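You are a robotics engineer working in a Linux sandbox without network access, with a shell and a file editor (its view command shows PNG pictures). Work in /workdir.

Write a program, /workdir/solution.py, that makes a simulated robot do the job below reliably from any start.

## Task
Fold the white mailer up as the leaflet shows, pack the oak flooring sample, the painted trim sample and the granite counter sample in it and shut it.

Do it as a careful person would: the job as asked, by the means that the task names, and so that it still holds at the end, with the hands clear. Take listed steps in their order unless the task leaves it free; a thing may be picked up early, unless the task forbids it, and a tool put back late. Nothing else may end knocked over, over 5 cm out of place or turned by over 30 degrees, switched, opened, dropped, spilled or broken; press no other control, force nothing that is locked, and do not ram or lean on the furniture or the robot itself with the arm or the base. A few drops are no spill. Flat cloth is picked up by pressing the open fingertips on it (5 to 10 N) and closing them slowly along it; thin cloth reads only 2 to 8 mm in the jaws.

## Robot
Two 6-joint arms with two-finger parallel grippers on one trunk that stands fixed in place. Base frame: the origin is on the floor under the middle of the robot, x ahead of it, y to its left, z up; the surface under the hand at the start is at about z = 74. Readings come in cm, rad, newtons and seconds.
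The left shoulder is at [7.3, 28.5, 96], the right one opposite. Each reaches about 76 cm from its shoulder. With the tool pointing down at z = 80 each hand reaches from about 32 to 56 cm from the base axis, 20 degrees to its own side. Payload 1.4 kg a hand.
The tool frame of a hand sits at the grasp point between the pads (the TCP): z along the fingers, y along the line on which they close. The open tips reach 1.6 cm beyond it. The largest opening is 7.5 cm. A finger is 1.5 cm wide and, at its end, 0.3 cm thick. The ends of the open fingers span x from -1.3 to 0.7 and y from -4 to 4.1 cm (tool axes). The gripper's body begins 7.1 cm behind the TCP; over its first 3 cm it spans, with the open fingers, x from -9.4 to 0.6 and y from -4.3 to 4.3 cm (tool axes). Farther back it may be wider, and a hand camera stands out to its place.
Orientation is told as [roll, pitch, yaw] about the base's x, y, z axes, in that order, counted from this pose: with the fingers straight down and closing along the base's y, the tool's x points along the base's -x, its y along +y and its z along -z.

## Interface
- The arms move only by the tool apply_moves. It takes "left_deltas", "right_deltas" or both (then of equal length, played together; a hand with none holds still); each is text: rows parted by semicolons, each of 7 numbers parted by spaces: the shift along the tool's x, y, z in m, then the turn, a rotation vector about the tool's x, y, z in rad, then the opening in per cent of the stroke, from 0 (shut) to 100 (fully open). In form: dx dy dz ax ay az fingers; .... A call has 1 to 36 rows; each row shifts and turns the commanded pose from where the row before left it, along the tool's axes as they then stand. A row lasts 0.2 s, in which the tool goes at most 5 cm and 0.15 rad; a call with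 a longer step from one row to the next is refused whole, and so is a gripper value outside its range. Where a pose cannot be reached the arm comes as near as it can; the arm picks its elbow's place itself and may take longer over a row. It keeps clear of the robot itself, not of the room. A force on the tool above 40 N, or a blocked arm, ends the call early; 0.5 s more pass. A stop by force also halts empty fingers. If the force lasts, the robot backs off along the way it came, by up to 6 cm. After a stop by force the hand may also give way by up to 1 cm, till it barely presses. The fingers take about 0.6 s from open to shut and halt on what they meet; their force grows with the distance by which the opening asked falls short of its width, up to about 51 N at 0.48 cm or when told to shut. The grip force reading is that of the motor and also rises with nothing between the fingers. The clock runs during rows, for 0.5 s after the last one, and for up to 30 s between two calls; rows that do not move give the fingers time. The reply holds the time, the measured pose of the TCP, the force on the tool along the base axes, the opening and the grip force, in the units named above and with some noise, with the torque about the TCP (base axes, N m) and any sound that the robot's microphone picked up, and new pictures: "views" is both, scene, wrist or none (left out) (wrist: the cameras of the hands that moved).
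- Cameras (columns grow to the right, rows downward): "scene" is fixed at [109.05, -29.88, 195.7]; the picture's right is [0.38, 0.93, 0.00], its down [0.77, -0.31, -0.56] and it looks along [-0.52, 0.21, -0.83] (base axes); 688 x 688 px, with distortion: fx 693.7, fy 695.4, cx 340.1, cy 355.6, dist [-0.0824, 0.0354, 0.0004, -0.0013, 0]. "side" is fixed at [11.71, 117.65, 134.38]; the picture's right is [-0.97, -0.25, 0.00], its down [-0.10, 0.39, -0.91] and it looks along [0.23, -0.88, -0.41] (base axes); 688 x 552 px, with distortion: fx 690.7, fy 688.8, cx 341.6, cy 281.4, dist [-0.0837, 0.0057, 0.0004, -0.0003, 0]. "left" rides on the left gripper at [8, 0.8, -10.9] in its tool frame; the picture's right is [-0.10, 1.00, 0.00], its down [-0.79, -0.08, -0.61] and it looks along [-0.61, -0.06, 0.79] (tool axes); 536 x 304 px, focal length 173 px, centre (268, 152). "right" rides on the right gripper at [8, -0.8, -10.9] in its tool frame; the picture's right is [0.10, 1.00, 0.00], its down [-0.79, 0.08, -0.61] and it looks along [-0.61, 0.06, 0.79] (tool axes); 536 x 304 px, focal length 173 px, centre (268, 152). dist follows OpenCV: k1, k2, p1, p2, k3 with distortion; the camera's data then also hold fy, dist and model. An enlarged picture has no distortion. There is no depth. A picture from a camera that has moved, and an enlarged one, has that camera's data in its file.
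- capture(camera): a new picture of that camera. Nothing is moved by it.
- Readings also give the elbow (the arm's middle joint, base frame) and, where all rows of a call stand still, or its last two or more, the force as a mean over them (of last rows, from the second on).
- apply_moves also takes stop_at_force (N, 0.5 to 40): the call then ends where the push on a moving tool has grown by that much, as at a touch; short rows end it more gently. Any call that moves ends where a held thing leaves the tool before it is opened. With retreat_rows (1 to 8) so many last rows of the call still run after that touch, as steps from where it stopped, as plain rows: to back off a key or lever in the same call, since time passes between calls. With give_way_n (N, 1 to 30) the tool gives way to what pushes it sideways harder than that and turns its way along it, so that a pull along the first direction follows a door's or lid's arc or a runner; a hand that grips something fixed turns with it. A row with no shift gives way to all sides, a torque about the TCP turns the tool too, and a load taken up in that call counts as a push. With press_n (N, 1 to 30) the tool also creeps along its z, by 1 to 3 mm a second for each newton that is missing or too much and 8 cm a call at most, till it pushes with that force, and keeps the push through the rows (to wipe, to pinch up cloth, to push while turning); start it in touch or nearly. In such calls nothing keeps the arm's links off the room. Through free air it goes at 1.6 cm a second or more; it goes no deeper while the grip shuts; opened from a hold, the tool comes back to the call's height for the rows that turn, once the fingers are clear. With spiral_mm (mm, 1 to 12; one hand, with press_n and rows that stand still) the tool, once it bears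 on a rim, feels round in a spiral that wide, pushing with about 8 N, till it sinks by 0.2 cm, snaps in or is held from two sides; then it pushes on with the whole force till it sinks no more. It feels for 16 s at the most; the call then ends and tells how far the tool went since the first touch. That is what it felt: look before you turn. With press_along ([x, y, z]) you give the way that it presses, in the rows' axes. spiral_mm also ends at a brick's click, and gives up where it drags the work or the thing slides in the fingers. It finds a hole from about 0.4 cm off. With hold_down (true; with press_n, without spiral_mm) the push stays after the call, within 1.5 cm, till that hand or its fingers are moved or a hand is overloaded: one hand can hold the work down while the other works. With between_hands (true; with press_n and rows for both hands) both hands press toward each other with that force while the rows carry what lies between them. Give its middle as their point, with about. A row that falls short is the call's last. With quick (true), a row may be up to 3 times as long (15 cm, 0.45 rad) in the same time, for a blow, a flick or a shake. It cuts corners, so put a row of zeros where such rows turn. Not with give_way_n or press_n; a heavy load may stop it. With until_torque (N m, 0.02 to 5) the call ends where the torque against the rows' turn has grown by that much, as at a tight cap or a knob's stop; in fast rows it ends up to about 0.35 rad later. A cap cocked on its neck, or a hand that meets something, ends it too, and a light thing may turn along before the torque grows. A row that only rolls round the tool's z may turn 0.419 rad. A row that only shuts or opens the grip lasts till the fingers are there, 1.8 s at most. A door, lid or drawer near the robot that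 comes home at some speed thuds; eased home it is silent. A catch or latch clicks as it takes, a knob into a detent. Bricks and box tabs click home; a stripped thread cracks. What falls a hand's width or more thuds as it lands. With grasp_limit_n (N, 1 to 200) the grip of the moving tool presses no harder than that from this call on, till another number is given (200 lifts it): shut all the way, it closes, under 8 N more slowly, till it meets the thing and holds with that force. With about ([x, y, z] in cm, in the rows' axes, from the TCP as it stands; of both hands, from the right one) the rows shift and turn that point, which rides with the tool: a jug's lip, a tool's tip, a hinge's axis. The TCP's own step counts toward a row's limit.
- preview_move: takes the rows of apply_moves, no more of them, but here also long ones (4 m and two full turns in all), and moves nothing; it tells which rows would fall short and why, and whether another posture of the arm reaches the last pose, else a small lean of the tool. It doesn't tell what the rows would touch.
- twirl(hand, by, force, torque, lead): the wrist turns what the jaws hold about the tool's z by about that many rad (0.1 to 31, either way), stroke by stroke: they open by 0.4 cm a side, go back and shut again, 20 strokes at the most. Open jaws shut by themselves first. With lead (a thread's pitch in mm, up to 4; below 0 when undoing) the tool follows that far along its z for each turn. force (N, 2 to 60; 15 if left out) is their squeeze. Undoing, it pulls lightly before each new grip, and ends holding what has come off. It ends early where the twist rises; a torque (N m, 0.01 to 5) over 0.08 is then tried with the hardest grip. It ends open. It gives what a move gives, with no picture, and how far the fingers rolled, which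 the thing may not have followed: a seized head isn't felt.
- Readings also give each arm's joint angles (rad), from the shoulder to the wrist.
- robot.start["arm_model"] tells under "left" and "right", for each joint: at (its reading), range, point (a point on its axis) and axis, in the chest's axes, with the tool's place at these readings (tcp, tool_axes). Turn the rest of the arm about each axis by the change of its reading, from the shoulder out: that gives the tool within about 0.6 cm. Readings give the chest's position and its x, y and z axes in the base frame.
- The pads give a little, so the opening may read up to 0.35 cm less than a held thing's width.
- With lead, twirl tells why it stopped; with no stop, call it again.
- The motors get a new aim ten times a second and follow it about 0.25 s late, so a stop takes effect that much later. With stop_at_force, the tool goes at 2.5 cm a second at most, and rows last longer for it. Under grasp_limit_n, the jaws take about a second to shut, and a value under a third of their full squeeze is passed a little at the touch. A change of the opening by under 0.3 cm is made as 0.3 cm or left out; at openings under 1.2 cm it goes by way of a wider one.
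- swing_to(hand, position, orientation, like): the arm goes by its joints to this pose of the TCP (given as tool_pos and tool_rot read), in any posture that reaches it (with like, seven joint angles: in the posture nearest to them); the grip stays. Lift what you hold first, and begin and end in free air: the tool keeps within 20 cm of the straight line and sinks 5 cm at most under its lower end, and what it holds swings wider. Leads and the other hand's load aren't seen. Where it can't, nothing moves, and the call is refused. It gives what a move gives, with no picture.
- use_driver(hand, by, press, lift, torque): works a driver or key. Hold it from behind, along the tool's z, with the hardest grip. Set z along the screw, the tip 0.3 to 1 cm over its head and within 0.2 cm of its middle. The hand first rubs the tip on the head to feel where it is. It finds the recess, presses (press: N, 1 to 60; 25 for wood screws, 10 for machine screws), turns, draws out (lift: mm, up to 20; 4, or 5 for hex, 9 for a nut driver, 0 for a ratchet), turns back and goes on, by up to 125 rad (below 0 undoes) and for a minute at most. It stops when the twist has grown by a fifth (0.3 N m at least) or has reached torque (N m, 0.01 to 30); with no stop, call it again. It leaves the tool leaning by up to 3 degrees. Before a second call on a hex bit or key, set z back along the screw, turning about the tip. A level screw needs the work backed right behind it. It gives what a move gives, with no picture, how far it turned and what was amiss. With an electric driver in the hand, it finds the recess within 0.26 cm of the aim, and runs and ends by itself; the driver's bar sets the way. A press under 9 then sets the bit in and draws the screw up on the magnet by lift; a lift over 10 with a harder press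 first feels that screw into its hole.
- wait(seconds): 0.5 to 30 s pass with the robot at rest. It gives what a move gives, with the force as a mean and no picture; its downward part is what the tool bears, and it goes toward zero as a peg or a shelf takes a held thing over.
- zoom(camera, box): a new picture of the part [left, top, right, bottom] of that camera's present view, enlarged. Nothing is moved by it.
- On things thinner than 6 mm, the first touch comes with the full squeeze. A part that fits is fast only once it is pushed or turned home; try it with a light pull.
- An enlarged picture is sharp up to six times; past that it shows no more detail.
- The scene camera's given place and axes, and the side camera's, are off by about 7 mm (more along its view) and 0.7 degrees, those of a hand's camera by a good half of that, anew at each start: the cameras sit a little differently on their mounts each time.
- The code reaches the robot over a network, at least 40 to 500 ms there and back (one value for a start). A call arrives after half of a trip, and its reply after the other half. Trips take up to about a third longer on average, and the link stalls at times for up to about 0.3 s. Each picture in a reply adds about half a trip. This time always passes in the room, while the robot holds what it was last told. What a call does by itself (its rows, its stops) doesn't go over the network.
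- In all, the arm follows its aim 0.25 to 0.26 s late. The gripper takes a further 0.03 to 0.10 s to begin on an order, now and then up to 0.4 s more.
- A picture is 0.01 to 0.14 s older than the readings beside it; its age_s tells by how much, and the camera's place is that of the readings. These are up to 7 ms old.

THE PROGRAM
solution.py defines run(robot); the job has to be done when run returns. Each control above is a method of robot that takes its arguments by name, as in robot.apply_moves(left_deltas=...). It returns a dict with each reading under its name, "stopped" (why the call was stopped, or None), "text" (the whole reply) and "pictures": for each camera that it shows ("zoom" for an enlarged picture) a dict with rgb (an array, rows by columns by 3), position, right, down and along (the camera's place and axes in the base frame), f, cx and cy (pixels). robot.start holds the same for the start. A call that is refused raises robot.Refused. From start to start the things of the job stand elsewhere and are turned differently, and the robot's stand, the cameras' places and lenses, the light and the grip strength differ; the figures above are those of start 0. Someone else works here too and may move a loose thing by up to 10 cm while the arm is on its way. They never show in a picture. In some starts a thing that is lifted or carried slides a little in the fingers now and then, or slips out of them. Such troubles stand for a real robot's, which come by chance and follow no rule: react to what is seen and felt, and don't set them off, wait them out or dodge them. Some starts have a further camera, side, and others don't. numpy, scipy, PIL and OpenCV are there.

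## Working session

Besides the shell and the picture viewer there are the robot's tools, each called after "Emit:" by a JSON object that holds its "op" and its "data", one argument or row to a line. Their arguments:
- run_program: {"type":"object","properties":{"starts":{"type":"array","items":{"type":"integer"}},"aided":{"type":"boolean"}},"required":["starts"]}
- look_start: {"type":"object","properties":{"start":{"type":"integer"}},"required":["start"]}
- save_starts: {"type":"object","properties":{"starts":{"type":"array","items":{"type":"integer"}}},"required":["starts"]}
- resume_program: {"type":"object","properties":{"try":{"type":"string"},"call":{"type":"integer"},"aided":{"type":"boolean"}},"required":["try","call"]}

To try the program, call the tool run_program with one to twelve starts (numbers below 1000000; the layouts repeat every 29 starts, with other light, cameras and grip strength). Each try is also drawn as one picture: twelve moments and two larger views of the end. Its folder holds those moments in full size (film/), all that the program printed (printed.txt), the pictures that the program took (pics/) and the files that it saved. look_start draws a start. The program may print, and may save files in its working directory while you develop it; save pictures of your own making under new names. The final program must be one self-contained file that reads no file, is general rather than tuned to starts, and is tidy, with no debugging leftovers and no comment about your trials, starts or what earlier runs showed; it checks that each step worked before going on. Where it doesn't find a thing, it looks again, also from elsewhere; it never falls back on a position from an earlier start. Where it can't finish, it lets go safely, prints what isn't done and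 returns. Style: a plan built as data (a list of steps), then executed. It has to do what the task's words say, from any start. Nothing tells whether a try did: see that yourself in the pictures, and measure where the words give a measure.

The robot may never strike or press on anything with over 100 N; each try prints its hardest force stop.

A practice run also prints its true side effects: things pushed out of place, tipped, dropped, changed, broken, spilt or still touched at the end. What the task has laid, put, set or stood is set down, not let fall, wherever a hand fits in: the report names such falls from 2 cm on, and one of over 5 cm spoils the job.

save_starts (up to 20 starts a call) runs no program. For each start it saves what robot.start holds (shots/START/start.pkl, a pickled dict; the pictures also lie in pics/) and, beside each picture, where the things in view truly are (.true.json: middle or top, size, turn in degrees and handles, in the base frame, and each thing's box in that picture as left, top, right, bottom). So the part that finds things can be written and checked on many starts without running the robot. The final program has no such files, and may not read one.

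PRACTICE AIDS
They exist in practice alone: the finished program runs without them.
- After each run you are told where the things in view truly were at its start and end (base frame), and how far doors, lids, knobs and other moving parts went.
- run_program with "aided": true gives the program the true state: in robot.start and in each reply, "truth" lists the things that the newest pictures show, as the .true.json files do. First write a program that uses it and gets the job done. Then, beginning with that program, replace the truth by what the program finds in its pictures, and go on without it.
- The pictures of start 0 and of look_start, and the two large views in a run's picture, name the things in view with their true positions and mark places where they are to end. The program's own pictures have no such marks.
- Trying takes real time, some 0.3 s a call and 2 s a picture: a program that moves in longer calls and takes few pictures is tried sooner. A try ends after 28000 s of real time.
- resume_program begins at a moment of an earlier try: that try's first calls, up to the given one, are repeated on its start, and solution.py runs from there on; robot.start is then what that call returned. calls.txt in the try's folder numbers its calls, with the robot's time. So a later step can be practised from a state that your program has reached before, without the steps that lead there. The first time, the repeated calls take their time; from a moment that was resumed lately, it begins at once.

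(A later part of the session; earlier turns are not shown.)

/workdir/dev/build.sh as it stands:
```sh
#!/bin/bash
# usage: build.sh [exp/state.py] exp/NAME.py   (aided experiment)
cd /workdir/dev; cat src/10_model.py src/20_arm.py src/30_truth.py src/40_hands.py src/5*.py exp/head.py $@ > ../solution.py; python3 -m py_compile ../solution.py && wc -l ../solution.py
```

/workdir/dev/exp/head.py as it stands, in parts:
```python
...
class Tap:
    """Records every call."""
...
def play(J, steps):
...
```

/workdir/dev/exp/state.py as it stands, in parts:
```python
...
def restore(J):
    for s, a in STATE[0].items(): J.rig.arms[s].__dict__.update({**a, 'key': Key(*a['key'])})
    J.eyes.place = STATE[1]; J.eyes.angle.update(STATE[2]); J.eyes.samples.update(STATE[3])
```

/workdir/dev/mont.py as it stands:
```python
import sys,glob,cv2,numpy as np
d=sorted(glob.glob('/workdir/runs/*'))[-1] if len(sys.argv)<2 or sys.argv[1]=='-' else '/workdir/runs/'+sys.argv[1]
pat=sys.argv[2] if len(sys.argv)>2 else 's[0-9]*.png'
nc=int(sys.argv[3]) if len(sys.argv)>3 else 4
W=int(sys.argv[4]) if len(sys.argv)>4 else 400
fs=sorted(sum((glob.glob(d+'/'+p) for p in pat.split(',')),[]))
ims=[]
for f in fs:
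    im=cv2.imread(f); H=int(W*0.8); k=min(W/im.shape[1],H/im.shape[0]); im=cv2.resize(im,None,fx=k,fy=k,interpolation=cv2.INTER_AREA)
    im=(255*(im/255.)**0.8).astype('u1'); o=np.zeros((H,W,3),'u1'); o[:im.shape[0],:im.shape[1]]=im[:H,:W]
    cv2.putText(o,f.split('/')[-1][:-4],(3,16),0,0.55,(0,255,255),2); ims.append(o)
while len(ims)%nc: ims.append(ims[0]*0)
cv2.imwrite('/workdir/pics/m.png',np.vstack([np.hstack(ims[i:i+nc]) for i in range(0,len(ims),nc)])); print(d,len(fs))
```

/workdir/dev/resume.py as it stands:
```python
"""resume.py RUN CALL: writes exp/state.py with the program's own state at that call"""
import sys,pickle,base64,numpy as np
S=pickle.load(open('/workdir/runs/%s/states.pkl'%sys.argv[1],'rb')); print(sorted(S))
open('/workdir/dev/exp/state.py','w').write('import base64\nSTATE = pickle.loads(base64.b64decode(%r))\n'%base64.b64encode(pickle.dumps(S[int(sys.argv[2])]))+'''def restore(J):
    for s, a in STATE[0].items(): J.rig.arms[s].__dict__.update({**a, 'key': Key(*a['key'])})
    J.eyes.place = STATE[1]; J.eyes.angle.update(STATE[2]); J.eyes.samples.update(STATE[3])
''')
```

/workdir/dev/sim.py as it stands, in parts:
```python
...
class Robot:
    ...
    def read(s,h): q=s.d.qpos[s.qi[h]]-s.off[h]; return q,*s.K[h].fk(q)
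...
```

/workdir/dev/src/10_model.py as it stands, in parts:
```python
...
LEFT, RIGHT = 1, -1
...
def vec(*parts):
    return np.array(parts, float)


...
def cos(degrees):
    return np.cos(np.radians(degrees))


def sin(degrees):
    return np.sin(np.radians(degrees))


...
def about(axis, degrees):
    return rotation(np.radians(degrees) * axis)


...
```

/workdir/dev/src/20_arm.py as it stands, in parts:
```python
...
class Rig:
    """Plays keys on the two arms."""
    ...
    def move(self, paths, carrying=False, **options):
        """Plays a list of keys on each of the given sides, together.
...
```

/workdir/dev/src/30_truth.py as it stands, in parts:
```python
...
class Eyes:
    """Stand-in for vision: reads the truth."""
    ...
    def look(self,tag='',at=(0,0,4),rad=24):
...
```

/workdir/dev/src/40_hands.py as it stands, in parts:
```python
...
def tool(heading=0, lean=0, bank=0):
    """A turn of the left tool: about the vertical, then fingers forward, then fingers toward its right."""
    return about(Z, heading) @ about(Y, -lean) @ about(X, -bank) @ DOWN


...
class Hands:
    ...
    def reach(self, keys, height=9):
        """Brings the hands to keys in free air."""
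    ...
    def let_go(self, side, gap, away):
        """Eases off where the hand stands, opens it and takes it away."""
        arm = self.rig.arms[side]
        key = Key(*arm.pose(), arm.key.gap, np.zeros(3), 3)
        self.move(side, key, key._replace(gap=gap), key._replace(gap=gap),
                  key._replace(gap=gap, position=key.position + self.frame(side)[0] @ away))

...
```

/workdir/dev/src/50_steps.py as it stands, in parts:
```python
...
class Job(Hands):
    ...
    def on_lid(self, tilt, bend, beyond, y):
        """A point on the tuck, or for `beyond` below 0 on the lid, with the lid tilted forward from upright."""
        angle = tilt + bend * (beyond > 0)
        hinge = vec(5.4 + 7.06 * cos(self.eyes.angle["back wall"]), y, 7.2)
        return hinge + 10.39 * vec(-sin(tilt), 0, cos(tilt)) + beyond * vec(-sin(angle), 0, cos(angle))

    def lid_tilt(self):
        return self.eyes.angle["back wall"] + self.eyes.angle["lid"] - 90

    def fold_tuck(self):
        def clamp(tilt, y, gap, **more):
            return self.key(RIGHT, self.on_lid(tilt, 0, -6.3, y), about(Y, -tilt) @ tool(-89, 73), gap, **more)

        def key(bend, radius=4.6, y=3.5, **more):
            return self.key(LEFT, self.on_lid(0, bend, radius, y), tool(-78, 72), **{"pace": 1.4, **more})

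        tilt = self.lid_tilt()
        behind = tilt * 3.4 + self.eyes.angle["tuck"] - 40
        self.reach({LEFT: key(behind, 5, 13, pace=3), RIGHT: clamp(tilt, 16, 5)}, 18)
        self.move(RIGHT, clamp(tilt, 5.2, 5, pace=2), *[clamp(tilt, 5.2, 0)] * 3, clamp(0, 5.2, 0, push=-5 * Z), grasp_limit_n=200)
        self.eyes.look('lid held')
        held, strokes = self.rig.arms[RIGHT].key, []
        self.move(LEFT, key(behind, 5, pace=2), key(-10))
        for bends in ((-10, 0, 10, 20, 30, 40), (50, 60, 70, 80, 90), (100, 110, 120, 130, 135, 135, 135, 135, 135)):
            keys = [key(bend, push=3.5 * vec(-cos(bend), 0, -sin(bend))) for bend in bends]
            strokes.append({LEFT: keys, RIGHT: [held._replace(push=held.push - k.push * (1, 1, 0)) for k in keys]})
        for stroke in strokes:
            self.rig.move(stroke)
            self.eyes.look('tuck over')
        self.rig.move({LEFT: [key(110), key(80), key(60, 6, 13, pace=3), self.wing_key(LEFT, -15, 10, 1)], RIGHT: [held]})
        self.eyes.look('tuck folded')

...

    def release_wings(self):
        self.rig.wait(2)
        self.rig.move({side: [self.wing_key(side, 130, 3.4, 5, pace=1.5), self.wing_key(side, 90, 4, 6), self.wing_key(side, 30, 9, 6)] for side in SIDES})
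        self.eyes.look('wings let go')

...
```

```bash
cd /workdir/dev; cat sim.py; cat t.py; cat pre.py
```

```text
"""My own rough stand-in for the robot and the blank, for planning motions."""
import sys,os; sys.path.insert(0,os.path.dirname(__file__))
import numpy as np, mujoco, cv2, pickle
from scipy.spatial.transform import Rotation as Rot
from scipy.spatial import ConvexHull
from blank import PANELS,CARD
from kin import Kin
R0=np.diag([-1.,1,-1]); rv=lambda v:Rot.from_rotvec(v).as_matrix(); logr=lambda R:Rot.from_matrix(R).as_rotvec()
KP=np.array([70,69,63,15.7,12.8,11.2]); KD=np.array([5,5,5,1.2,1.1,.9]); FR=np.array([.3,.7,.65,.14,.12,.07])
HANDS=('left','right'); SIDE={'left':1,'right':-1}
S=lambda v:' '.join('%.6f'%(x/100) for x in np.ravel(v))
def boxv(x0,x1,y0,y1,z0,z1): return np.array([(x,y,z) for x in(x0,x1) for y in(y0,y1) for z in(z0,z1)],float)
def cyl(a,b,r,n=10):
    a,b=np.array(a,float),np.array(b,float); d=(b-a)/np.linalg.norm(b-a); u=np.cross(d,[.3,.5,.81]); u/=np.linalg.norm(u); v=np.cross(d,u)
    return np.array([p+r*(u*np.cos(t)+v*np.sin(t)) for p in(a,b) for t in np.arange(n)*2*np.pi/n])
SAMPLES={'oak flooring sample':((10,5.4,1.6),.06,(120,62,38)),'painted trim sample':((9,5.4,1.6),.045,(110,140,105)),'granite counter sample':((7.6,5,1.6),.164,(110,100,95))}
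GRIPS=('bearL','bearR','innerR')
class World:
    def __init__(s,box,samples,edge=26.,mu_card=.4,mu_pad=1.,mu_fin=1.,mu_table=.35):
        s.meshes={}; s.col={}; 
        def G(name,v,col,attr=''):
            s.meshes[name]=np.array(v,float); s.col[name]=col; return '<geom name="%s" type="mesh" mesh="%s" %s/>'%(name,name,attr)
        def arm(h):
            k=h[0]; bit,oth=(2,4) if k=='l' else (4,2); A='contype="%d" conaffinity="1" friction="%.2f .003 .0001" priority="2" mass="%%g"'%(bit,mu_fin); D=(45,45,48)
            J=lambda i,ax:'<joint name="%s%d" axis="%s" armature="%g" damping="%g" frictionloss="%g" solreffriction="0.005 1" solimpfriction="0.99 0.999 0.001"/>'%(k,i,ax,.03 if i<3 else .004,KD[i],FR[i])
            fing=''
            for sg,f in((1,'p'),(-1,'n')):
                M=lambda v:np.array(v,float)*[1,sg,1]; th=lambda z:.3+(1.6-z)*.29
                sec=lambda z,x0,y0=.06:[(x0,y0,z),(.55,y0,z),(x0,th(z)*.6,z),(.55,th(z),z)]
                fing+='<body name="%s%s" gravcomp="1"><joint name="%s%s" type="slide" axis="0 %d 0" range="0 .0375" armature="1.5" damping="120" solreflimit=".004 1"/>'%(k,f,k,f,sg)
                fing+=G(k+f+'pad',M([(x,y,z) for y in(0,.1) for x,z in((-.6,1.6),(.55,1.6),(.55,-3),(-2.4,-3),(-2.4,-.3))]),D,(A%.005).replace('%.2f .003'%mu_fin,'%.2f .003'%mu_pad)+' condim="4"')
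                fing+=G(k+f+'blade',M(sec(1.6,-.6)+sec(-2.4,-4.8)+sec(-4.4,-6.8)),D,A%.03)
                fing+=G(k+f+'web',M([(x,y,z) for y in(.06,1.3) for x,z in((-4.8,-2.4),(-9.4,-4.4),(-4.8,-4.4))]),D,A%.01)
                fing+=G(k+f+'base',M(boxv(-9.4,.6,.06,2.1,-5.6,-4.4)),D,A%.03)+'</body>'
            hand=G(k+'rail',boxv(-9.4,.6,-4.3,4.3,-7.8,-5.65),D,A%.2)+G(k+'barrel',cyl((-4.43,0,-7.8),(-4.43,0,-13.5),2.9),D,A%.25)+G(k+'motor',boxv(-9.4,-7.3,-1.4,1.4,-11,-7.8),D,A%.03)
            hand+=G(k+'mast',boxv(-1.6,8.4,-.45+.4*SIDE[h],.45+.4*SIDE[h],-12.6,-11.7),D,A%.01)+G(k+'cam',boxv(-1,1,-1,1,-1,1)@rv([0,.66,0])+[8.65,.85*SIDE[h],-11.75],D,A%.02)
            e=Kin.L2*np.array([-np.sin(Kin.BEND),0,np.cos(Kin.BEND)])
            return ('<body name="%sb0" pos="%s" gravcomp="1">'%(k,S([6,30*SIDE[h],96]))+J(0,'0 0 1')+G(k+'sh',cyl((2,-3,0),(2,3,0),3.4),D,A%.5)+
              '<body pos="%s" gravcomp="1">'%S([2,0,0])+J(1,'0 1 0')+G(k+'up',cyl((0,0,0),(0,0,Kin.L1),3),(200,200,205),A%1)+
              '<body pos="%s" gravcomp="1">'%S([0,0,Kin.L1])+J(2,'0 1 0')+G(k+'fore',cyl((-6,0,2),e,2.7),(200,200,205),A%.8)+G(k+'elb',cyl((0,-3.5,0),(0,3.5,0),3.4),D,A%.2)+
              '<body pos="%s" gravcomp="1">'%S(e)+J(3,'0 1 0')+G(k+'w1',cyl((0,-3.3,0),(0,3.3,0),3),D,A%.3)+G(k+'w2',cyl((2.9,0,Kin.L3),(7,0,Kin.L3),3),D,A%.1)+G(k+'w3',boxv(2,5,-2,2,0,Kin.L3),D,A%.1)+
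              '<body pos="%s" gravcomp="1">'%S([0,0,Kin.L3])+J(4,'1 0 0')+G(k+'w4',cyl((0,0,-2.5),(0,0,3.1),2.9),D,A%.3)+
              '<body name="%stool" pos="%s" gravcomp="1">'%(k,S(Kin.TOOL))+J(5,'0 0 1').replace('<joint','<joint pos="%s"'%S(-Kin.TOOL))+hand+fing+'</body>'*6)
        s.len={}
        def panel(n,o0):
            par,o,ax,poly=PANELS[n]; o=np.array([*o,0.]); p=np.array(poly,float)
            x='<body name="%s" pos="%s">'%(n,S(o-o0))
            if par is None: x='<body name="floor" pos="%s" euler="0 0 %g"><joint type="free" name="floor" armature=".002"/>'%(S([box[0],box[1],74+CARD/2]),np.radians(box[2]))
            else:
                a=np.array(ax,float); on=p[np.abs((p-o[:2])@[-a[1],a[0]])<1e-3]@a; s.len[n]=on.max()-on.min()
                x+='<joint name="%s" axis="%g %g 0" range="-2 %g" armature="%g" damping="%g" stiffness="1" solreflimit=".004 1" solimplimit=".99 .999 .001"/>'%(n,*ax,2.65 if n=='front' else 3.002,2e-5*s.len[n],6e-4*s.len[n])
            if 'ear' in n: p[:,0]=np.sign(p[:,0])*np.maximum(np.abs(p[:,0]),np.where(np.abs(p[:,1])>9.1,5.75,5.75)+.25)
            x+=G(n,[(a-o[0],b-o[1],z) for a,b in p for z in(-CARD/2,CARD/2)],(215,200,180),'density="160" contype="1" conaffinity="7" friction="%g .001 .0001"'%mu_card)
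            return x+''.join(panel(c,o) for c in PANELS if PANELS[c][0]==n)+'</body>'
        body=arm('left')+arm('right')+panel('floor',np.zeros(3))
        for n,(x,y,yaw,*z) in samples.items():
            d,m,c=SAMPLES[n]; k=n.split()[0]; body+='<body name="%s" pos="%s" euler="0 0 %g"><freejoint name="%s"/>'%(k,S([x,y,74.8+sum(z)]),np.radians(yaw),k)+G(k,boxv(-1,1,-1,1,-1,1)*d/2,c,'mass="%g" contype="1" conaffinity="7" friction=".45 .002 .0001"'%m)+'</body>'
        st='<geom name="table" type="box" pos="%s" size="%s" contype="1" conaffinity="7" priority="1" friction="%g .001 .0001"/>'%(S([edge+45,-5,72]),S([45,62,2]),mu_table); s.meshes['table']=boxv(-45,45,-62,62,-2,2); s.col['table']=(205,145,80)
        st+=G('beam',boxv(-5,13,-38,38,85,91.5),(30,30,33),'contype="1" conaffinity="1"')+G('leaflet',[(edge+47+dx+t,y,z) for dx,z in((0,74),(9,100)) for t in(0,.5) for y in(0,45)],(220,215,205),'contype="1" conaffinity="7"')
        ex=''.join('<exclude body1="%s" body2="%s"/>'%(a+k,b+k) for k in'LR' for a,b in(('outer','inner'),))+''.join('<exclude body1="floor" body2="inner%s"/>'%k for k in 'LR')
        xml='<mujoco><compiler angle="radian"/><option timestep=".002" integrator="implicitfast" cone="elliptic" impratio="20"><flag multiccd="enable"/></option><default><geom solref=".005 1" solimp=".99 .999 .0003"/></default><asset>'+''.join('<mesh name="%s" vertex="%s"/>'%(n,S(v)) for n,v in s.meshes.items() if n!='table')+'</asset><worldbody>'+st+body+'</worldbody><contact>'+ex+'</contact><equality>'+''.join('<joint joint1="%sp" joint2="%sn" solref=".004 1" solimp=".99 .999 .001"/>'%(k,k) for k in'lr')+''.join('<weld name="%s%s" body1="%stool" body2="%s" active="false" solref=".005 1" solimp=".9999 .9999 .001" torquescale=".3"/>'%(k,n,k,n) for k in 'lr' for n in GRIPS)+'</equality></mujoco>'
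        s.m=m=mujoco.MjModel.from_xml_string(xml); s.d=mujoco.MjData(m); s.faces={}
        for n,v in s.meshes.items():
            h=ConvexHull(v); F={}
            for e,t in zip(h.equations,h.simplices): F.setdefault(tuple(np.round(e,3)),set()).update(t)
            out=[]
            for e,idx in F.items():
                p=v[list(idx)]; c=p.mean(0); u=(p[0]-c); w=np.cross(e[:3],u); out.append((np.array(e[:3]),p[np.argsort(np.arctan2((p-c)@w,(p-c)@u))]))
            s.faces[n]=out
    def pose(s,n):
        g=s.m.geom(n)
        if n=='table': return s.d.geom_xpos[g.id]*100,np.eye(3)
        b=g.bodyid[0]; return s.d.xpos[b]*100,s.d.xmat[b].reshape(3,3)
    def draw(s,pos,C,f,W,H,cx=None,cy=None,lines=True):
        cx=W/2 if cx is None else cx; cy=H/2 if cy is None else cy
        im=np.zeros((H,W,3),'u1'); im[:]=(120,100,85); zb=np.zeros((H,W),'f4'); L=np.array([.35,.25,.9])
        for n,F in s.faces.items():
            p,R=s.pose(n); A=C.T@R; t=C.T@(p-pos)
            for nr,v in F:
                q=v@A.T+t; nc=A@nr; d=nc@q[0]
                if d>=-1e-4 or q[:,2].max()<1.5: continue
                if q[:,2].min()<1.5:
                    o=[]
                    for a,b in zip(q,np.roll(q,-1,0)):
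                        if a[2]>=1.5: o.append(a)
                        if (a[2]-1.5)*(b[2]-1.5)<0: o.append(a+(b-a)*(1.5-a[2])/(b[2]-a[2]))
                    q=np.array(o)
                u=q[:,:2]/q[:,2:]*f+[cx,cy]; x0,y0=np.maximum(np.floor(u.min(0)),0).astype(int); x1,y1=np.minimum(np.ceil(u.max(0))+1,[W,H]).astype(int)
                if x1<=x0 or y1<=y0: continue
                mk=np.zeros((y1-y0,x1-x0),'u1'); pts=np.round((u-[x0,y0])*16).astype('i4'); cv2.fillConvexPoly(mk,pts,1,8,4)
                if lines: cv2.polylines(mk,[pts],True,2,1,8,4)
                iz=(nc[0]*(np.arange(x0,x1)-cx)[None]/f+nc[1]*(np.arange(y0,y1)-cy)[:,None]/f+nc[2])/d; iz=np.minimum(iz,1/q[:,2].min())
                k=(mk>0)&(iz>zb[y0:y1,x0:x1]); zb[y0:y1,x0:x1][k]=iz[k]; c=np.array(s.col[n],float)
                if n in PANELS and abs(nr[2])<.5: c=np.array([95.,65,40])
                if lines and c[0]<50: c=c*2.2 if n[0]=='l' else c*[2.6,2,2]
                c=c*(.62+.38*((R@nr)@L))
                im[y0:y1,x0:x1][k]=c; im[y0:y1,x0:x1][k&(mk==2)]=c*.55
        return im
class Refused(Exception): pass
class Robot:
    Refused=Refused
    def __init__(s,box=(38,0,0),samples=None,edge=26.,seed=0,err=0.,crease=.75,pics=False,**kw):
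        if samples is None: samples={'oak flooring sample':(48,36,30),'painted trim sample':(52,-35,100),'granite counter sample':(38,-38,10)}
        s.w=World(box,samples,edge,**kw); s.m,s.d=m,d=s.w.m,s.w.d; i=m.joint('floor').dofadr[0]; m.dof_armature[i:i+3]=.15; m.dof_armature[i+3:i+6]=.001; mujoco.mj_setConst(m,d); s.rng=rng=np.random.default_rng(seed); s.K={h:Kin(SIDE[h]) for h in HANDS}; s.names=list(samples); s.pics=pics
        s.qi={h:np.array([m.joint(h[0]+str(i)).qposadr[0] for i in range(6)]) for h in HANDS}; s.vi={h:np.array([m.joint(h[0]+str(i)).dofadr[0] for i in range(6)]) for h in HANDS}
        s.fq={h:[m.joint(h[0]+f).qposadr[0] for f in'pn'] for h in HANDS}; s.fv={h:[m.joint(h[0]+f).dofadr[0] for f in'pn'] for h in HANDS}
        s.off={h:err*rng.normal(size=6)*np.radians([.3,.3,.4,.8,.6,.8]) for h in HANDS}; s.mount={h:(err*rng.normal(size=3)*.2,err*rng.normal(size=3)*.004) for h in HANDS}
        s.cmd={'left':(np.array([27,0.,95]),R0),'right':(np.array([27,-28.,99]),R0)}; s.aim={h:s.K[h].ik(*s.cmd[h])[0] for h in HANDS}; s.servo={h:s.aim[h].copy() for h in HANDS}
        s.g={h:7.5 for h in HANDS}; s.gs=dict(s.g); s.lim={h:35. for h in HANDS}
        for h in HANDS: d.qpos[s.qi[h]]=s.aim[h]+s.off[h]; d.qpos[s.fq[h]]=.0375
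        s.cn=list(s.w.len); s.cj=np.array([m.joint(n).id for n in s.cn]); s.cq=m.jnt_qposadr[s.cj]; s.cl=np.array([s.w.len[n] for n in s.cn]); n=len(s.cn)
        s.org=np.zeros(n); s.sg=np.ones(n); s.set=np.zeros(n); s.emax=np.zeros(n); s.Mc=crease; s.locked=set(); s.sounds=[]; s.film=[]; s.every=0; s.hits={}; s.near={}; s.calls=0
        s.own={h:[m.geom(g).id for g in s.w.meshes if g[0]==h[0] and m.geom(g).contype[0] in(2,4) and g[1:] not in('sh','up','elb','ppad','npad')] for h in HANDS}
        mujoco.mj_forward(m,d); s.tick(10); s.start=s.reply('both')
    STATE='cmd aim servo g gs lim org sg set emax locked'.split()
    def save(s): return pickle.dumps(({k:getattr(s,k) for k in s.STATE},s.d.qpos.copy(),s.d.time))
    def load(s,b):
        a,q,t=pickle.loads(b); s.__dict__.update(a); s.d.qpos[:]=q; s.d.time=t; mujoco.mj_forward(s.m,s.d); s.tick(2)
    def angles(s): return dict(zip(s.cn,np.degrees(s.d.qpos[s.cq])))
    def tick(s,n=1):
        m,d=s.m,s.d
        for _ in range(n):
            th=np.degrees(d.qpos[s.cq]); rest=s.org+s.sg*s.set; fl=s.sg*(th-rest)<-8; s.org[fl]=rest[fl]; s.sg[fl]*=-1; s.set[fl]=0
            e=s.sg*(th-s.org); s.set=np.where(e>8,np.maximum(s.set,np.minimum(.5*e-1,e-8)),s.set); s.set+=np.where((e>8)&(s.set<.6*e),(.6*e-s.set)*.02/4,0); s.emax=np.maximum(s.emax,np.abs(th))
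            k=s.Mc*s.cl/np.maximum(10,.5*s.emax)*57.3/100; rest=s.org+s.sg*s.set; A=dict(zip(s.cn,th))
            for c in'LR':
                if c not in s.locked and A['outer'+c]>82 and A['top'+c]+A['inner'+c]+A['outer'+c]>265 and A['top'+c]>75: s.locked.add(c); s.sounds.append('click, click')
                if c in s.locked:
                    for n in('outer','top','inner'): i=s.cn.index(n+c); k[i]=4; rest[i]=90
            m.jnt_stiffness[s.cj]=k; m.qpos_spring[s.cq]=np.radians(rest)
            for h in HANDS: s.servo[h]+=(s.aim[h]-s.servo[h])*.14; s.gs[h]+=np.clip(s.g[h]-s.gs[h],-.25,.25)
            for h in HANDS:
                w=d.qpos[s.fq[h]].sum()*100
                for n in GRIPS:
                    e=m.equality(h[0]+n).id
                    if s.gs[h]>.4: d.eq_active[e]=0
                    elif not d.eq_active[e] and .2<w<.4 and s.gs[h]<.01 and s.lim[h]>20:
                        T=s.touching()
                        if T.get((h[0]+'ppad',n),0)>10 and T.get((h[0]+'npad',n),0)>10:
                            a,b=m.body(h[0]+'tool').id,m.body(n).id; Ra,Rb=d.xmat[a].reshape(3,3),d.xmat[b].reshape(3,3)
                            m.eq_data[e,:3]=Rb.T@(d.xpos[a]-d.xpos[b]); m.eq_data[e,3:6]=0; m.eq_data[e,6:10]=np.roll(Rot.from_matrix(Ra.T@Rb).as_quat(),1); d.eq_active[e]=1
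            welded={h:any(d.eq_active[m.equality(h[0]+n).id] for n in GRIPS) for h in HANDS}
            for _ in range(5):
                for h in HANDS:
                    d.qfrc_applied[s.vi[h]]=KP*(s.servo[h]+s.off[h]-d.qpos[s.qi[h]]); w=d.qpos[s.fq[h]].sum()*100
                    d.qfrc_applied[s.fv[h]]=np.clip(106*(s.gs[h]-w-(.5 if s.gs[h]<.01 else 0)),-(3 if welded[h] else s.lim[h]),51)
                mujoco.mj_step(m,d,2)
            if s.every and int(d.time/s.every)!=int((d.time-.02)/s.every): s.snap()
    def snap(s,tag=''): s.film.append((s.d.time,tag,s.d.qpos.copy()))
    def touching(s):
        out={}; f=np.zeros(6)
        for i,c in enumerate(s.d.contact):
            a,b=(s.m.geom(g).name for g in c.geom); ra,rb=(s.m.geom_contype[g]>1 for g in c.geom)
            if ra or rb or 'leaflet' in(a,b) or 'beam' in(a,b):
                mujoco.mj_contactForce(s.m,s.d,i,f); k=(a,b) if ra else (b,a); out[k]=out.get(k,0)+f[0]
        return out
    def gap(s,moving=HANDS):
        '''smallest gaps: hand-hand, hand-elbow, hand-beam; a moving arm at its commanded pose, the other as it stands'''
        best={'hh':(6,'',''),'el':(16,'',''),'beam':(6,'','')}; B=s.m.geom('beam').id; X=s.d.geom_xpos; rb=s.m.geom_rbound; q0=s.d.qpos.copy()
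        for h in (*moving,None):
            s.d.qpos[:]=q0
            if h: s.d.qpos[s.qi[h]]=s.aim[h]
            mujoco.mj_kinematics(s.m,s.d)
            P=[('hh',a,b) for a in s.own['left'] for b in s.own['right']]+[('beam',a,B) for k in HANDS for a in s.own[k]]+[('el',a,s.m.geom(o+n).id) for k,o in zip(HANDS,'rl') for a in s.own[k] for n in('up','elb') if s.m.geom(a).name[1:]!='fore']
            for lo,k,a,b in sorted((((X[a][0]-rb[a])*100-13 if b==B else (np.linalg.norm(X[a]-X[b])-rb[a]-rb[b])*100),k,a,b) for k,a,b in P):
                if lo<best[k][0]:
                    x=s.dist(s.m.geom(a).name,s.m.geom(b).name)
                    if x<best[k][0]: best[k]=(float(round(x,1)),s.m.geom(a).name,s.m.geom(b).name)
        return best
    def dist(s,a,b):
        from scipy.optimize import nnls
        A,B=(s.w.meshes[n]@s.w.pose(n)[1].T+s.w.pose(n)[0] for n in(a,b)); c=A.mean(0); M=np.vstack([np.hstack([(A-c).T,(c-B).T]),1e3*np.r_[np.ones(len(A)),np.zeros(len(B))],1e3*np.r_[np.zeros(len(A)),np.ones(len(B))]])
        return nnls(M,np.array([0,0,0,1e3,1e3]))[1]
    def read(s,h): q=s.d.qpos[s.qi[h]]-s.off[h]; return q,*s.K[h].fk(q)
    def force(s,h):
        q,p,R=s.read(h); J=s.K[h].jac(q,p); J[:3]/=100; t=KP*(s.servo[h]-q)-KD*s.d.qvel[s.vi[h]]; return -np.linalg.solve(J@J.T+1e-4*np.eye(6),J@t)
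    def truth(s):
        p,R=s.w.pose('floor'); T=[{'name':'white mailer','centre':list(p),'yaw':np.degrees(np.arctan2(R[1,0],R[0,0]))-90,'tilt':np.degrees(np.arccos(min(1,R[2,2])))}]
        N={'fear':'front ear','bear':'back ear','outer':'outer wall','top':'wall top','inner':'inner wall','wing':'lid wing','front':'front wall','back':'back wall','lid':'lid','tuck':'tuck flap'}
        for n,a in s.angles().items(): T.append({'name':'white mailer '+(N[n] if n in N else {'L':'left ','R':'right '}[n[-1]]+N[n[:-1]]),'now':a})
        for n in s.names: p,R=s.w.pose(n.split()[0]); T.append({'name':n,'centre':list(p),'yaw':np.degrees(np.arctan2(R[1,0],R[0,0])),'size':SAMPLES[n][0]})
        return T
    def camera(s,name):
        if name in HANDS:
            k=SIDE[name]; c=np.array([8,.8*k,-10.9]); C=np.array([[-.1*k,1,0],[-.79,-.08*k,-.61],[-.61,-.06*k,.79]]).T; C=Rot.from_matrix(C).as_matrix()
            _,p,R=s.read(name); pt,Rt=s.w.pose(name[0]+'rail'); dp,dr=s.mount[name]; nom=(p+R@c,R@C); tr=(pt+Rt@(c+dp),Rt@rv(dr)@C); f,W,H=173,536,304
        else:
            pos=np.array([20,95,140.]); al=np.array([40,0,74])-pos; al/=np.linalg.norm(al); r=np.cross(al,[0,0,1]); r/=np.linalg.norm(r); nom=tr=(pos,np.c_[r,np.cross(al,r),al]); f,W,H=690,688,552
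        return nom,tr,f,W,H
    def picture(s,name,box=None):
        nom,tr,f,W,H=s.camera(name); cx,cy=W/2,H/2
        if box is not None: k=min(W/(box[2]-box[0]),H/(box[3]-box[1])); f*=k; cx=(cx-box[0])*k; cy=(cy-box[1])*k; W,H=int((box[2]-box[0])*k),int((box[3]-box[1])*k)
        rgb=cv2.resize(s.w.draw(*tr,2*f,2*W,2*H,2*cx+.5,2*cy+.5,False),(W,H),interpolation=cv2.INTER_AREA) if s.pics else np.zeros((H,W,3),'u1')
        return dict(rgb=rgb,position=nom[0],right=nom[1][:,0],down=nom[1][:,1],along=nom[1][:,2],f=f,cx=cx,cy=cy)
    def reply(s,views=None,stopped=None,**ex):
        s.calls+=1; r={'t':round(s.d.time,1),'stopped':stopped,'heard':', '.join(s.sounds),'text':' '.join(s.sounds)+''.join('\n%s: %s short by 0.3 cm'%x for x in ex.items()),'pictures':{},'truth':s.truth(),**ex}; s.sounds=[]
        for h in HANDS:
            q,p,R=s.read(h); F=s.force(h); k=-SIDE[h]; w=s.d.qpos[s.fq[h]].sum()*100
            r.update({h+'_tool_pos':list(np.round(p,2)),h+'_tool_rot':list(Rot.from_matrix(R@R0).as_euler('xyz')),h+'_force':[round(float(x),1) for x in F[:3]],h+'_wrist_torque':list(F[3:]),h+'_gripper_width':round(float(w),2),h+'_gripper_force':float(abs(s.d.qfrc_applied[s.fv[h][0]])),h+'_joint angles':[k*q[0],q[1],0,q[2],q[3],k*q[4]+np.pi/2,k*q[5]]})
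        for c in{'both':('scene','side','left','right'),'scene':('scene','side'),'wrist':HANDS}.get(views,()): r['pictures'][c]=s.picture(c)
        return r
    def apply_moves(s,left_deltas=None,right_deltas=None,views=None,stop_at_force=None,grasp_limit_n=None,quick=False):
        rows={h:np.array([r.split() for r in t.split(';')],float) for h,t in(('left',left_deltas),('right',right_deltas)) if t}; n=len(next(iter(rows.values()))); k=3 if quick else 1
        for h,r in rows.items():
            if len(r)!=n or n>36 or np.linalg.norm(r[:,:3],axis=1).max()>.0501*k or np.linalg.norm(r[:,3:6],axis=1).max()>.1501*k or r[:,6].min()<0 or r[:,6].max()>100: raise Refused('bad rows')
            if grasp_limit_n: s.lim[h]=min(35,grasp_limit_n)
        s.tick(12); ex={}; stopped=None; F0={h:s.force(h)[:3] for h in rows}
        for i in range(n):
            a={h:s.cmd[h] for h in rows}; N=10
            if stop_at_force: N=max(10,int(max(np.linalg.norm(r[i,:3]) for r in rows.values())*100/2.5/.02))
            for j in range(1,N+1):
                for h,r in rows.items():
                    p,R=a[h]; p=p+R@r[i,:3]*100*j/N; R=R@rv(r[i,3:6]*j/N); q,mg=s.K[h].ik(p,R); s.cmd[h]=(p,R); s.g[h]=r[i,6]*.075
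                    if mg<0: ex[h+' hand out of reach, approached as far as the arm can']='row %d q %s margin %.2f'%(i+1,np.round(q,2),mg); q=np.clip(q,s.K[h].lo,s.K[h].hi)
                    s.aim[h]=q
                s.tick()
                if j%5==0:
                    for h in rows:
                        F=s.force(h)[:3]; u=a[h][1]@rows[h][i,:3]; u=u/(np.linalg.norm(u)+1e-9)
                        if np.linalg.norm(F)>46 or (stop_at_force and -(F-F0[h])@u>stop_at_force): stopped='force %s %.0f'%(h,np.linalg.norm(F))
                    if stopped: break
            for k,v in s.touching().items(): s.hits[k]=max(s.hits.get(k,0),v)
            for k,g in (s.gap(tuple(rows)) if os.environ.get('GAP','1')=='1' else {}).items():
                if g[1] and g[0]<s.near.get(k,(99,))[0]: s.near[k]=(*g,round(s.d.time,1))
            if ex: break
            if stopped:
                for h in rows: s.cmd[h]=s.read(h)[1:]; s.aim[h]=s.read(h)[0]
                break
            if all(np.abs(r[i,:6]).max()<1e-7 for r in rows.values()):
                for _ in range(40):
                    if all(abs(s.g[h]-s.gs[h])<.01 for h in rows): break
                    s.tick()
        for h in rows:
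            if any(k.startswith(h) for k in ex): s.cmd[h]=s.K[h].fk(s.aim[h])
        s.tick(25); return s.reply(views,stopped,**ex)
    def wait(s,seconds): s.tick(int(seconds/.02)); return s.reply()
    def capture(s,camera): s.tick(10); r={k:v for k,v in s.reply().items() if not k.startswith(HANDS)}; r['pictures'][camera]=s.picture(camera); return r
    def zoom(s,camera,box): s.tick(10); r={k:v for k,v in s.reply().items() if not k.startswith(HANDS)}; r['pictures']['zoom']=s.picture(camera,box); return r
    def sheet(s,views=((-60,25),),cols=4,size=420,span=44,film=None,at=(0,0,6),out='/workdir/pics/m.png'):
        q0=s.d.qpos.copy(); ims=[]
        for t,tag,q in film or s.film:
            s.d.qpos[:]=q; mujoco.mj_kinematics(s.m,s.d); p,R=s.w.pose('floor'); c=p+R@np.array(at,float)
            for az,el in views:
                az,el=np.radians([az,el]); al=-np.array([-np.cos(az)*np.cos(el),-np.sin(az)*np.cos(el),np.sin(el)]); r=np.cross(al,[0,0,1]); r/=np.linalg.norm(r)
                keep=s.w.faces; s.w.faces={k:v for k,v in keep.items() if k not in('beam','leaflet') and k[1:] not in('sh','up','elb','fore')}
                im=s.w.draw(c-150*al,np.c_[r,np.cross(al,r),al],size*150/span,size,int(size*.8))[...,::-1].copy(); s.w.faces=keep
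                cv2.putText(im,'%.1f %s'%(t,tag),(3,14),0,.5,(0,255,255),1); ims.append(im)
        while len(ims)%cols: ims.append(ims[0]*0)
        cv2.imwrite(out,np.vstack([np.hstack(ims[i:i+cols]) for i in range(0,len(ims),cols)])); s.d.qpos[:]=q0; mujoco.mj_forward(s.m,s.d)
if __name__=='__main__':
    import time; r=Robot(pics=True); t=time.time(); r.wait(5); print('5s in',time.time()-t,r.d.ncon,r.reply()['left_tool_pos']); r.snap(); r.sheet(views=((-60,25),(0,40)),cols=2,size=700,span=90)
    t=time.time(); r.capture('left'); print(time.time()-t)
"""usage in scripts: from t import *; J=job(state or box...)"""
import sys,os,time,glob; sys.path.insert(0,'/workdir/dev')
import sim
from sim import pickle
def log(*a): print(*a)
def source(vis=False): return ''.join(open(f).read() for f in sorted(glob.glob('/workdir/dev/src/[1-5]*.py')) if ('truth' in f)<=(not vis) and ('eyes' in f)<=vis)
exec(source(os.environ.get('VIS')=='1'))
np.set_printoptions(suppress=True,precision=2,linewidth=200)
def job(state=None,**kw):
    r=sim.Robot(**kw)
    if state:
        r.load(open('/workdir/dev/st/%s.pk'%state,'rb').read()); r.start=r.reply('both')
    rig=Rig(r); J=Job(rig,Eyes(rig))
    if state:
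        for s,a in pickle.load(open('/workdir/dev/st/%s.arm'%state,'rb')).items(): a['key']=Key(*a['key']); rig.arms[s].__dict__.update(a)
    return J,r
def keep(J,name):
    os.makedirs('/workdir/dev/st',exist_ok=True); open('/workdir/dev/st/%s.pk'%name,'wb').write(J.rig.robot.save())
    pickle.dump({s:{**a.__dict__,'key':tuple(a.key)} for s,a in J.rig.arms.items()},open('/workdir/dev/st/%s.arm'%name,'wb'))
def do(J,name,*a):
    r=J.rig.robot; r.hits={}; r.near={}; t=r.d.time
    try: getattr(J,name)(*a)
    except Trouble as e: print('TROUBLE',e,[v for k,v in J.rig.reply.items() if 'reach' in k]); r.snap('TROUBLE'); return False
    finally:
        H={}
        for (a_,b),v in r.hits.items(): k=a_[0]+a_[2:] if a_[1] in 'pn' else a_; H[k+'>'+b]=max(H.get(k+'>'+b,0),v)
        print('==',name,a,'%.0fs'%(r.d.time-t),' '.join('%s:%s/%s/%s@%s'%(k,*v) for k,v in r.near.items()),'|',' '.join('%s %.0f'%x for x in H.items() if x[1]>.2))
    return True
"""pre-flight: runs the built solution.py on the stand-in. usage: [RES=RUN:CALL] pre.py x y heading edge"""
import sys,os,pickle; sys.path.insert(0,'/workdir/dev'); import sim, numpy as np, mujoco
os.makedirs('/tmp/pre',exist_ok=True); os.chdir('/tmp/pre'); os.system('rm -f /tmp/pre/*')
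a=[float(x) for x in sys.argv[1:]]
if os.environ.get('RES'):
    run,call=os.environ['RES'].split(':'); A,place,ang,S=pickle.load(open('/workdir/runs/%s/states.pkl'%run,'rb'))[int(call)]
    r=sim.Robot(box=place,edge=a[-1],samples={n:(*t['centre'][:2],t['yaw'],max(0,t['centre'][2]-74.8)) for n,t in S.items()})
    N={'fear':'front ear','bear':'back ear','outer':'outer wall','top':'wall top','inner':'inner wall','wing':'wing','front':'front wall','back':'back wall','lid':'lid','tuck':'tuck'}
    for i,n in enumerate(r.cn):
        v=ang[N[n] if n in N else {'L':'left ','R':'right '}[n[-1]]+N[n[:-1]]]; r.d.qpos[r.cq[i]]=np.radians(v); r.emax[i]=abs(v); r.set[i]=v if 'ear' in n or n=='front' or v<25 else .55*v
    for s,h in((1,'left'),(-1,'right')):
        r.d.qpos[r.qi[h]]=A[s]['joints']; r.d.qpos[r.fq[h]]=A[s]['gap']/200+.0006; r.cmd[h]=A[s]['told']; r.aim[h]=r.K[h].ik(*r.cmd[h])[0]; r.servo[h]=r.aim[h].copy(); r.g[h]=r.gs[h]=A[s]['key'][2]; r.lim[h]=8 if A[s]['gap']>.5 else 35
    mujoco.mj_forward(r.m,r.d); r.tick(5); r.start=r.reply('both')
else: r=sim.Robot(box=a[:3],edge=a[3])
r.every=float(os.environ.get('FILM',0))
g={'__name__':'sol'}; exec(open('/workdir/solution.py').read(),g); g['run'](r)
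os.system('cut -c1-170 log.txt | grep -v "^     " | tail -%s'%os.environ.get('N','12')); print(r.near)
if r.film: r.sheet(cols=6,size=320,film=r.film[::1+len(r.film)//37])
```

```bash
cd /workdir/dev; python3 mont.py 033_start25 's00.png,s01.png,s02.png,s03.png,s04.png,s10.png' 3 600; ls ../runs/033_start25/pics | head -40; cat ../start0/pics/000_scene.json | head -60
```

```text
/workdir/runs/033_start25 6
312_zoom.json
312_zoom.png
316_side.json
316_side.png
317_left.json
317_left.png
318_right.json
318_right.png
319_zoom.json
319_zoom.png
322_zoom.json
322_zoom.png
324_zoom.json
324_zoom.png
326_zoom.json
326_zoom.png
328_left.json
328_left.png
329_right.json
329_right.png
330_zoom.json
330_zoom.png
333_zoom.json
333_zoom.png
335_zoom.json
335_zoom.png
338_left.json
338_left.png
339_right.json
339_right.png
340_zoom.json
340_zoom.png
342_zoom.json
342_zoom.png
344_zoom.json
344_zoom.png
347_left.json
347_left.png
348_right.json
348_right.png
{"position": [109.05, -29.88, 195.7], "right": [0.3783, 0.9257, 0.0], "down": [0.7655, -0.3129, -0.5623], "along": [-0.5205, 0.2127, -0.827], "f": 693.7, "cx": 340.1, "cy": 355.6, "fy": 695.4, "dist": [-0.0824, 0.0354, 0.0004, -0.0013, 0], "model": "radial", "age_s": 0.112}
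```

View /workdir/pics/m.png

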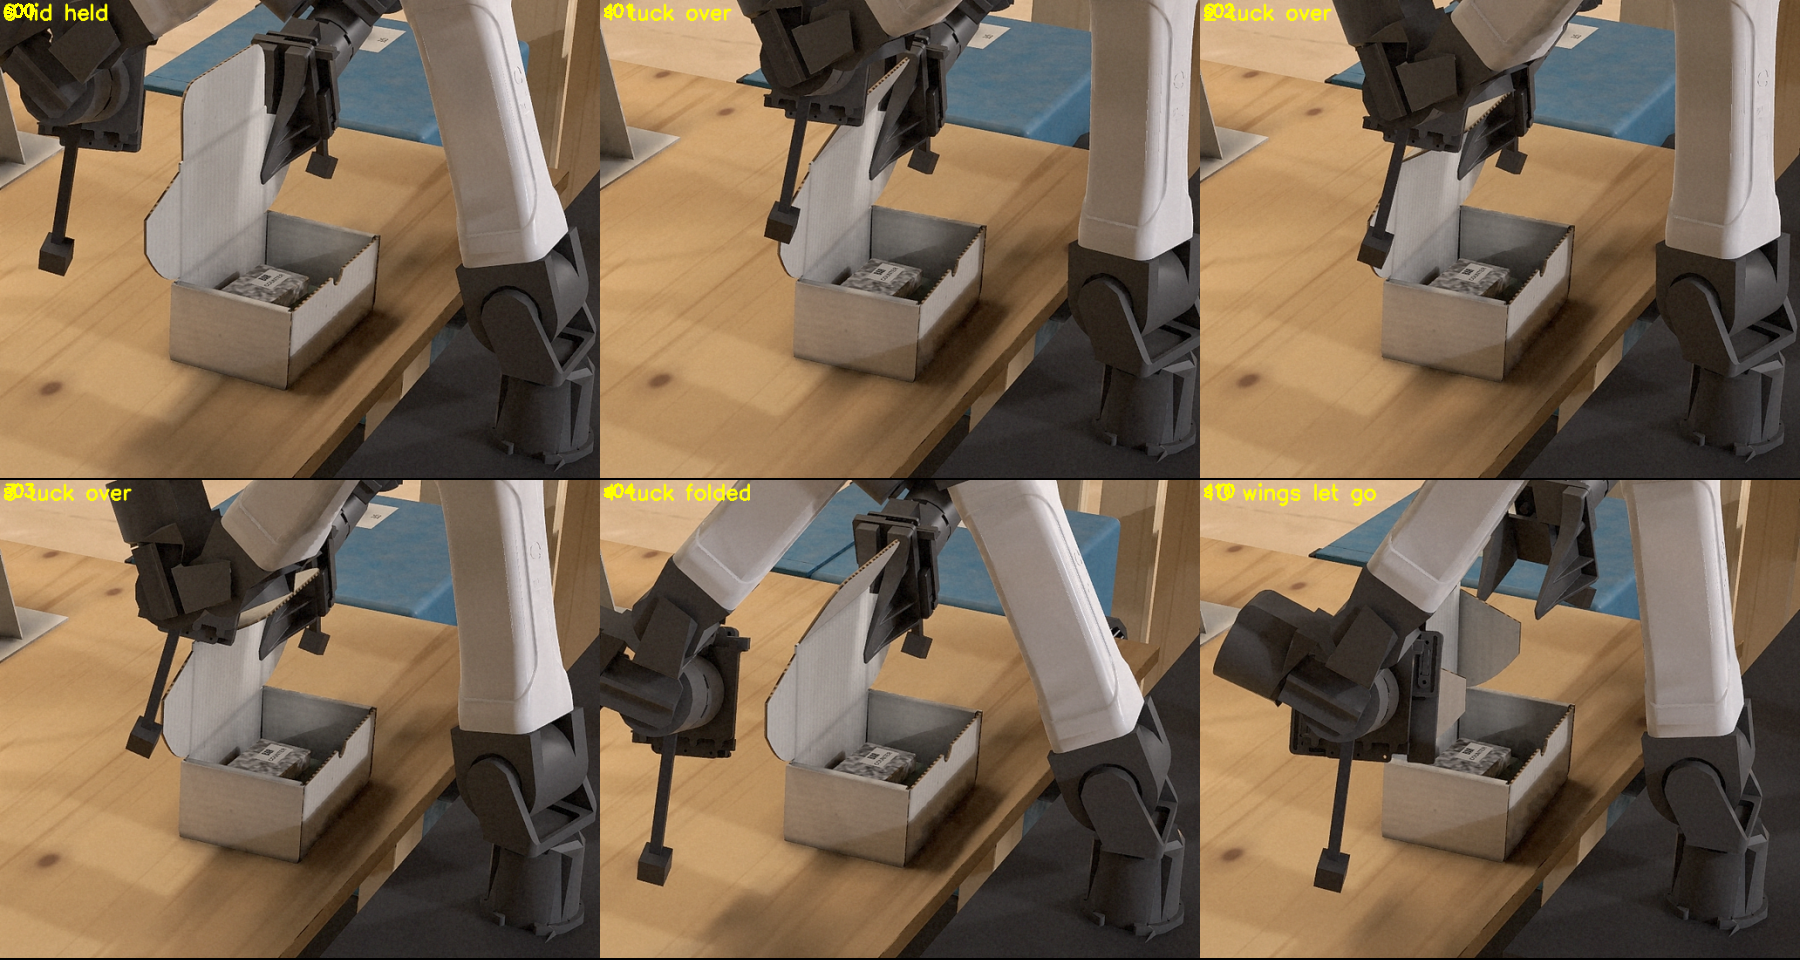

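```bash
cd /workdir/dev
python3 - <<'E'
import re
s=open('src/50_steps.py').read()
a=s.index('    def fold_tuck(self):'); b=s.index('    def release_wings(self):')
new='''    def hold_lid(self, side):
        """Clamps the lid's edge together with the flat wing beside it."""
        def clamp(tilt, y, gap, **more):
            return self.key(side, self.on_lid(tilt, 0, -6.3, y), about(Y, -tilt) @ tool(-89, 73), gap, **more)

        tilt = self.lid_tilt()
        self.reach({side: clamp(tilt, 16, 5), -side: self.wing_key(-side, -15, 10, 1)}, 14)
        self.move(side, clamp(tilt, 7.2, 5, pace=2), *[clamp(tilt, 7.2, 0)] * 3, clamp(0, 7.2, 0, push=-5 * Z), grasp_limit_n=200)
        self.eyes.look('lid held')

    def release_lid(self, side):
        self.let_go(side, 3, 11 * Y + 3 * Z)
        self.eyes.look('lid let go')

    def wing_key(self, side, angle, radius, gap, **more):
        """The key with the jaws' front finger at an angle round a wing's hinge."""
        turn = tool(np.interp(angle, (60, 140), (-78, -89)), 70)
        return self.key(side, (5.4 - radius * sin(angle), 8.2 + radius * cos(angle), 11.4), turn, gap, -1, **more)

    def fold_wing(self, side):
        self.move(side, self.wing_key(side, -15, 8, 1), self.wing_key(side, -20, 4.2, 1),
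                  *(self.wing_key(side, angle, radius, gap, pace=1.2) for angle, radius, gap in (
                      (10, 4.2, 0), (35, 4.2, 2), (60, 4.2, 5), (85, 4, 6), (110, 3.6, 6), (130, 3.4, 5))))
        self.eyes.look('wing swept')
        self.move(side, self.wing_key(side, 160, 3, 2.4, pace=1), *[self.wing_key(side, 174, 3, 0)] * 6, grasp_limit_n=40)
        self.eyes.look('wing pinched')

    def fold_tuck(self):
        """Sweeps the tuck forward and down with one finger and squeezes it against the lid."""
        def key(bend, radius, gap, force=0, **more):
            return self.key(LEFT, self.on_lid(0, bend, radius, 0), tool(-90, 25), gap, -1,
                            push=force * vec(-cos(bend), 0, -sin(bend)), **{"pace": 1.4, **more})

        held, behind = self.rig.arms[RIGHT].key, self.lid_tilt() * 3.4 + self.eyes.angle["tuck"] - 25
        self.reach({LEFT: key(behind, 9, 4, pace=3)}, 25)
        self.move(LEFT, key(behind, 5, 4, pace=2))
        for bends in ((0, 15, 30, 45), (60, 75, 90), (105, 120, 130)):
            keys = [key(bend, 4.9, np.interp(bend, (0, 90), (4, 7.4)), 3.5) for bend in bends]
            self.rig.move({LEFT: keys, RIGHT: [held._replace(push=held.push - k.push * (1, 1, 0)) for k in keys]})
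            self.eyes.look('tuck over')
        self.rig.move({LEFT: [key(145, 4.2, 3.6, pace=0.8), key(165, 3.6, 1.4, pace=0.8), *[key(174, 3.5, 0)] * 18], RIGHT: [held]}, grasp_limit_n=25)
        self.eyes.look('tuck pinched')
        self.move(LEFT, key(150, 4, 3.5), key(120, 4.6, 6), key(80, 5, 7), key(50, 7, 6, pace=3))
        self.reach({LEFT: self.wing_key(LEFT, -15, 10, 1)}, 22)
        self.eyes.look('tuck folded')

'''
open('src/50_steps.py','w').write(s[:a]+new+s[b:])
E
cat > exp/e30.py <<'E'
def run(robot):
    rig = Rig(Tap(robot)); J = Job(rig, Eyes(rig)); restore(J); A = J.eyes.angle
    play(J, [('hold_lid', 1), ('fold_wing', -1), ('release_lid', 1), ('carry', (-1,), vec(38, 0, 0)), ('fold_tuck',), ('fold_wing', 1), ('release_wings',), ('shut_lid',)])
E
python3 resume.py 032_start25 143; ./build.sh exp/state.py exp/e30.py; sed -i 's/r=sim.Robot(box=place,/r=sim.Robot(crease=1.,box=place,/' pre.py; time RES=032_start25:143 N=200 FILM=1.5 python3 pre.py 26; grep IK /tmp/pre/log.txt
```

```text
[0, 5, 44, 46, 55, 59, 82, 84, 89, 94, 110, 126, 143, 154, 158, 163, 167, 173]
859 ../solution.py
== hold_lid [1] call 0
0 lid held     t7 [37.4 -0.2  1.1] tilt 0 fw=89 bw=85 lid=5 lfe=90 lbe=90 low=90 lwt=90 liw=90 rfe=90 rbe=90 row=90 rwt=90 riw=90 
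== fold_wing [-1] call 6
1 wing swept   t11 [37.4 -0.   0.9] tilt 0 rw=122 
2 wing pinched t14 [37.1  0.4 -1.6] tilt 0 lw=4 rw=172 
== release_lid [1] call 10
3 lid let go   t16 [36.8  1.2 -2.7] tilt 0 lid=3 lw=1 
== carry [(-1,), array([38.,  0.,  0.])] call 14
4 carried      t18 [36.9  0.9 -2.1] tilt 0  
== fold_tuck [] call 16
5 tuck over    t25 [38.   0.4  3.1] tilt 0 bw=88 tuck=55 
6 tuck over    t27 [38.   0.4  3.2] tilt 0 tuck=95 
7 tuck over    t28 [38.   0.3  2.7] tilt 0 tuck=131 
8 tuck pinched t33 [37.9  0.4  0.1] tilt 0 bw=85 lid=5 tuck=154 
9 tuck folded  t39 [37.9  0.3 -0.2] tilt 0 lid=3 tuck=88 
== fold_wing [1] call 31
10 wing swept   t43 [37.7 -0.1  1. ] tilt 0 lw=120 
11 wing pinched t46 [37.7 -0.7  3.7] tilt 0 lid=5 lw=172 
== release_wings [] call 35
12 wings let go t50 [37.7 -0.9  3.8] tilt 0 lid=-4 lw=97 rw=103 
== shut_lid [] call 41
13 by lid       t53 [37.7 -0.9  3.8] tilt 0  
14 lid 47       t58 [37.6 -1.5  3. ] tilt 0 lid=44 tuck=113 
15 lid 63       t60 [38.2 -1.9 -0.5] tilt 0 lid=67 tuck=101 
16 lid down     t64 [38.1 -1.8 -0.4] tilt 0 bw=90 lid=92 tuck=88 
17 lid let go   t66 [38.1 -1.7 -0.1] tilt 0 bw=85 lid=53 
18 end          t70 [38.1 -1.7 -0.1] tilt 0  
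{'hh': (3.2, 'lpweb', 'rnbase', 34.2)}
      IK left [0.14 0.49 1.41 1.54 1.25 1.88] -0.00
real	0m17.147s
user	0m17.206s
sys	0m0.059s
```

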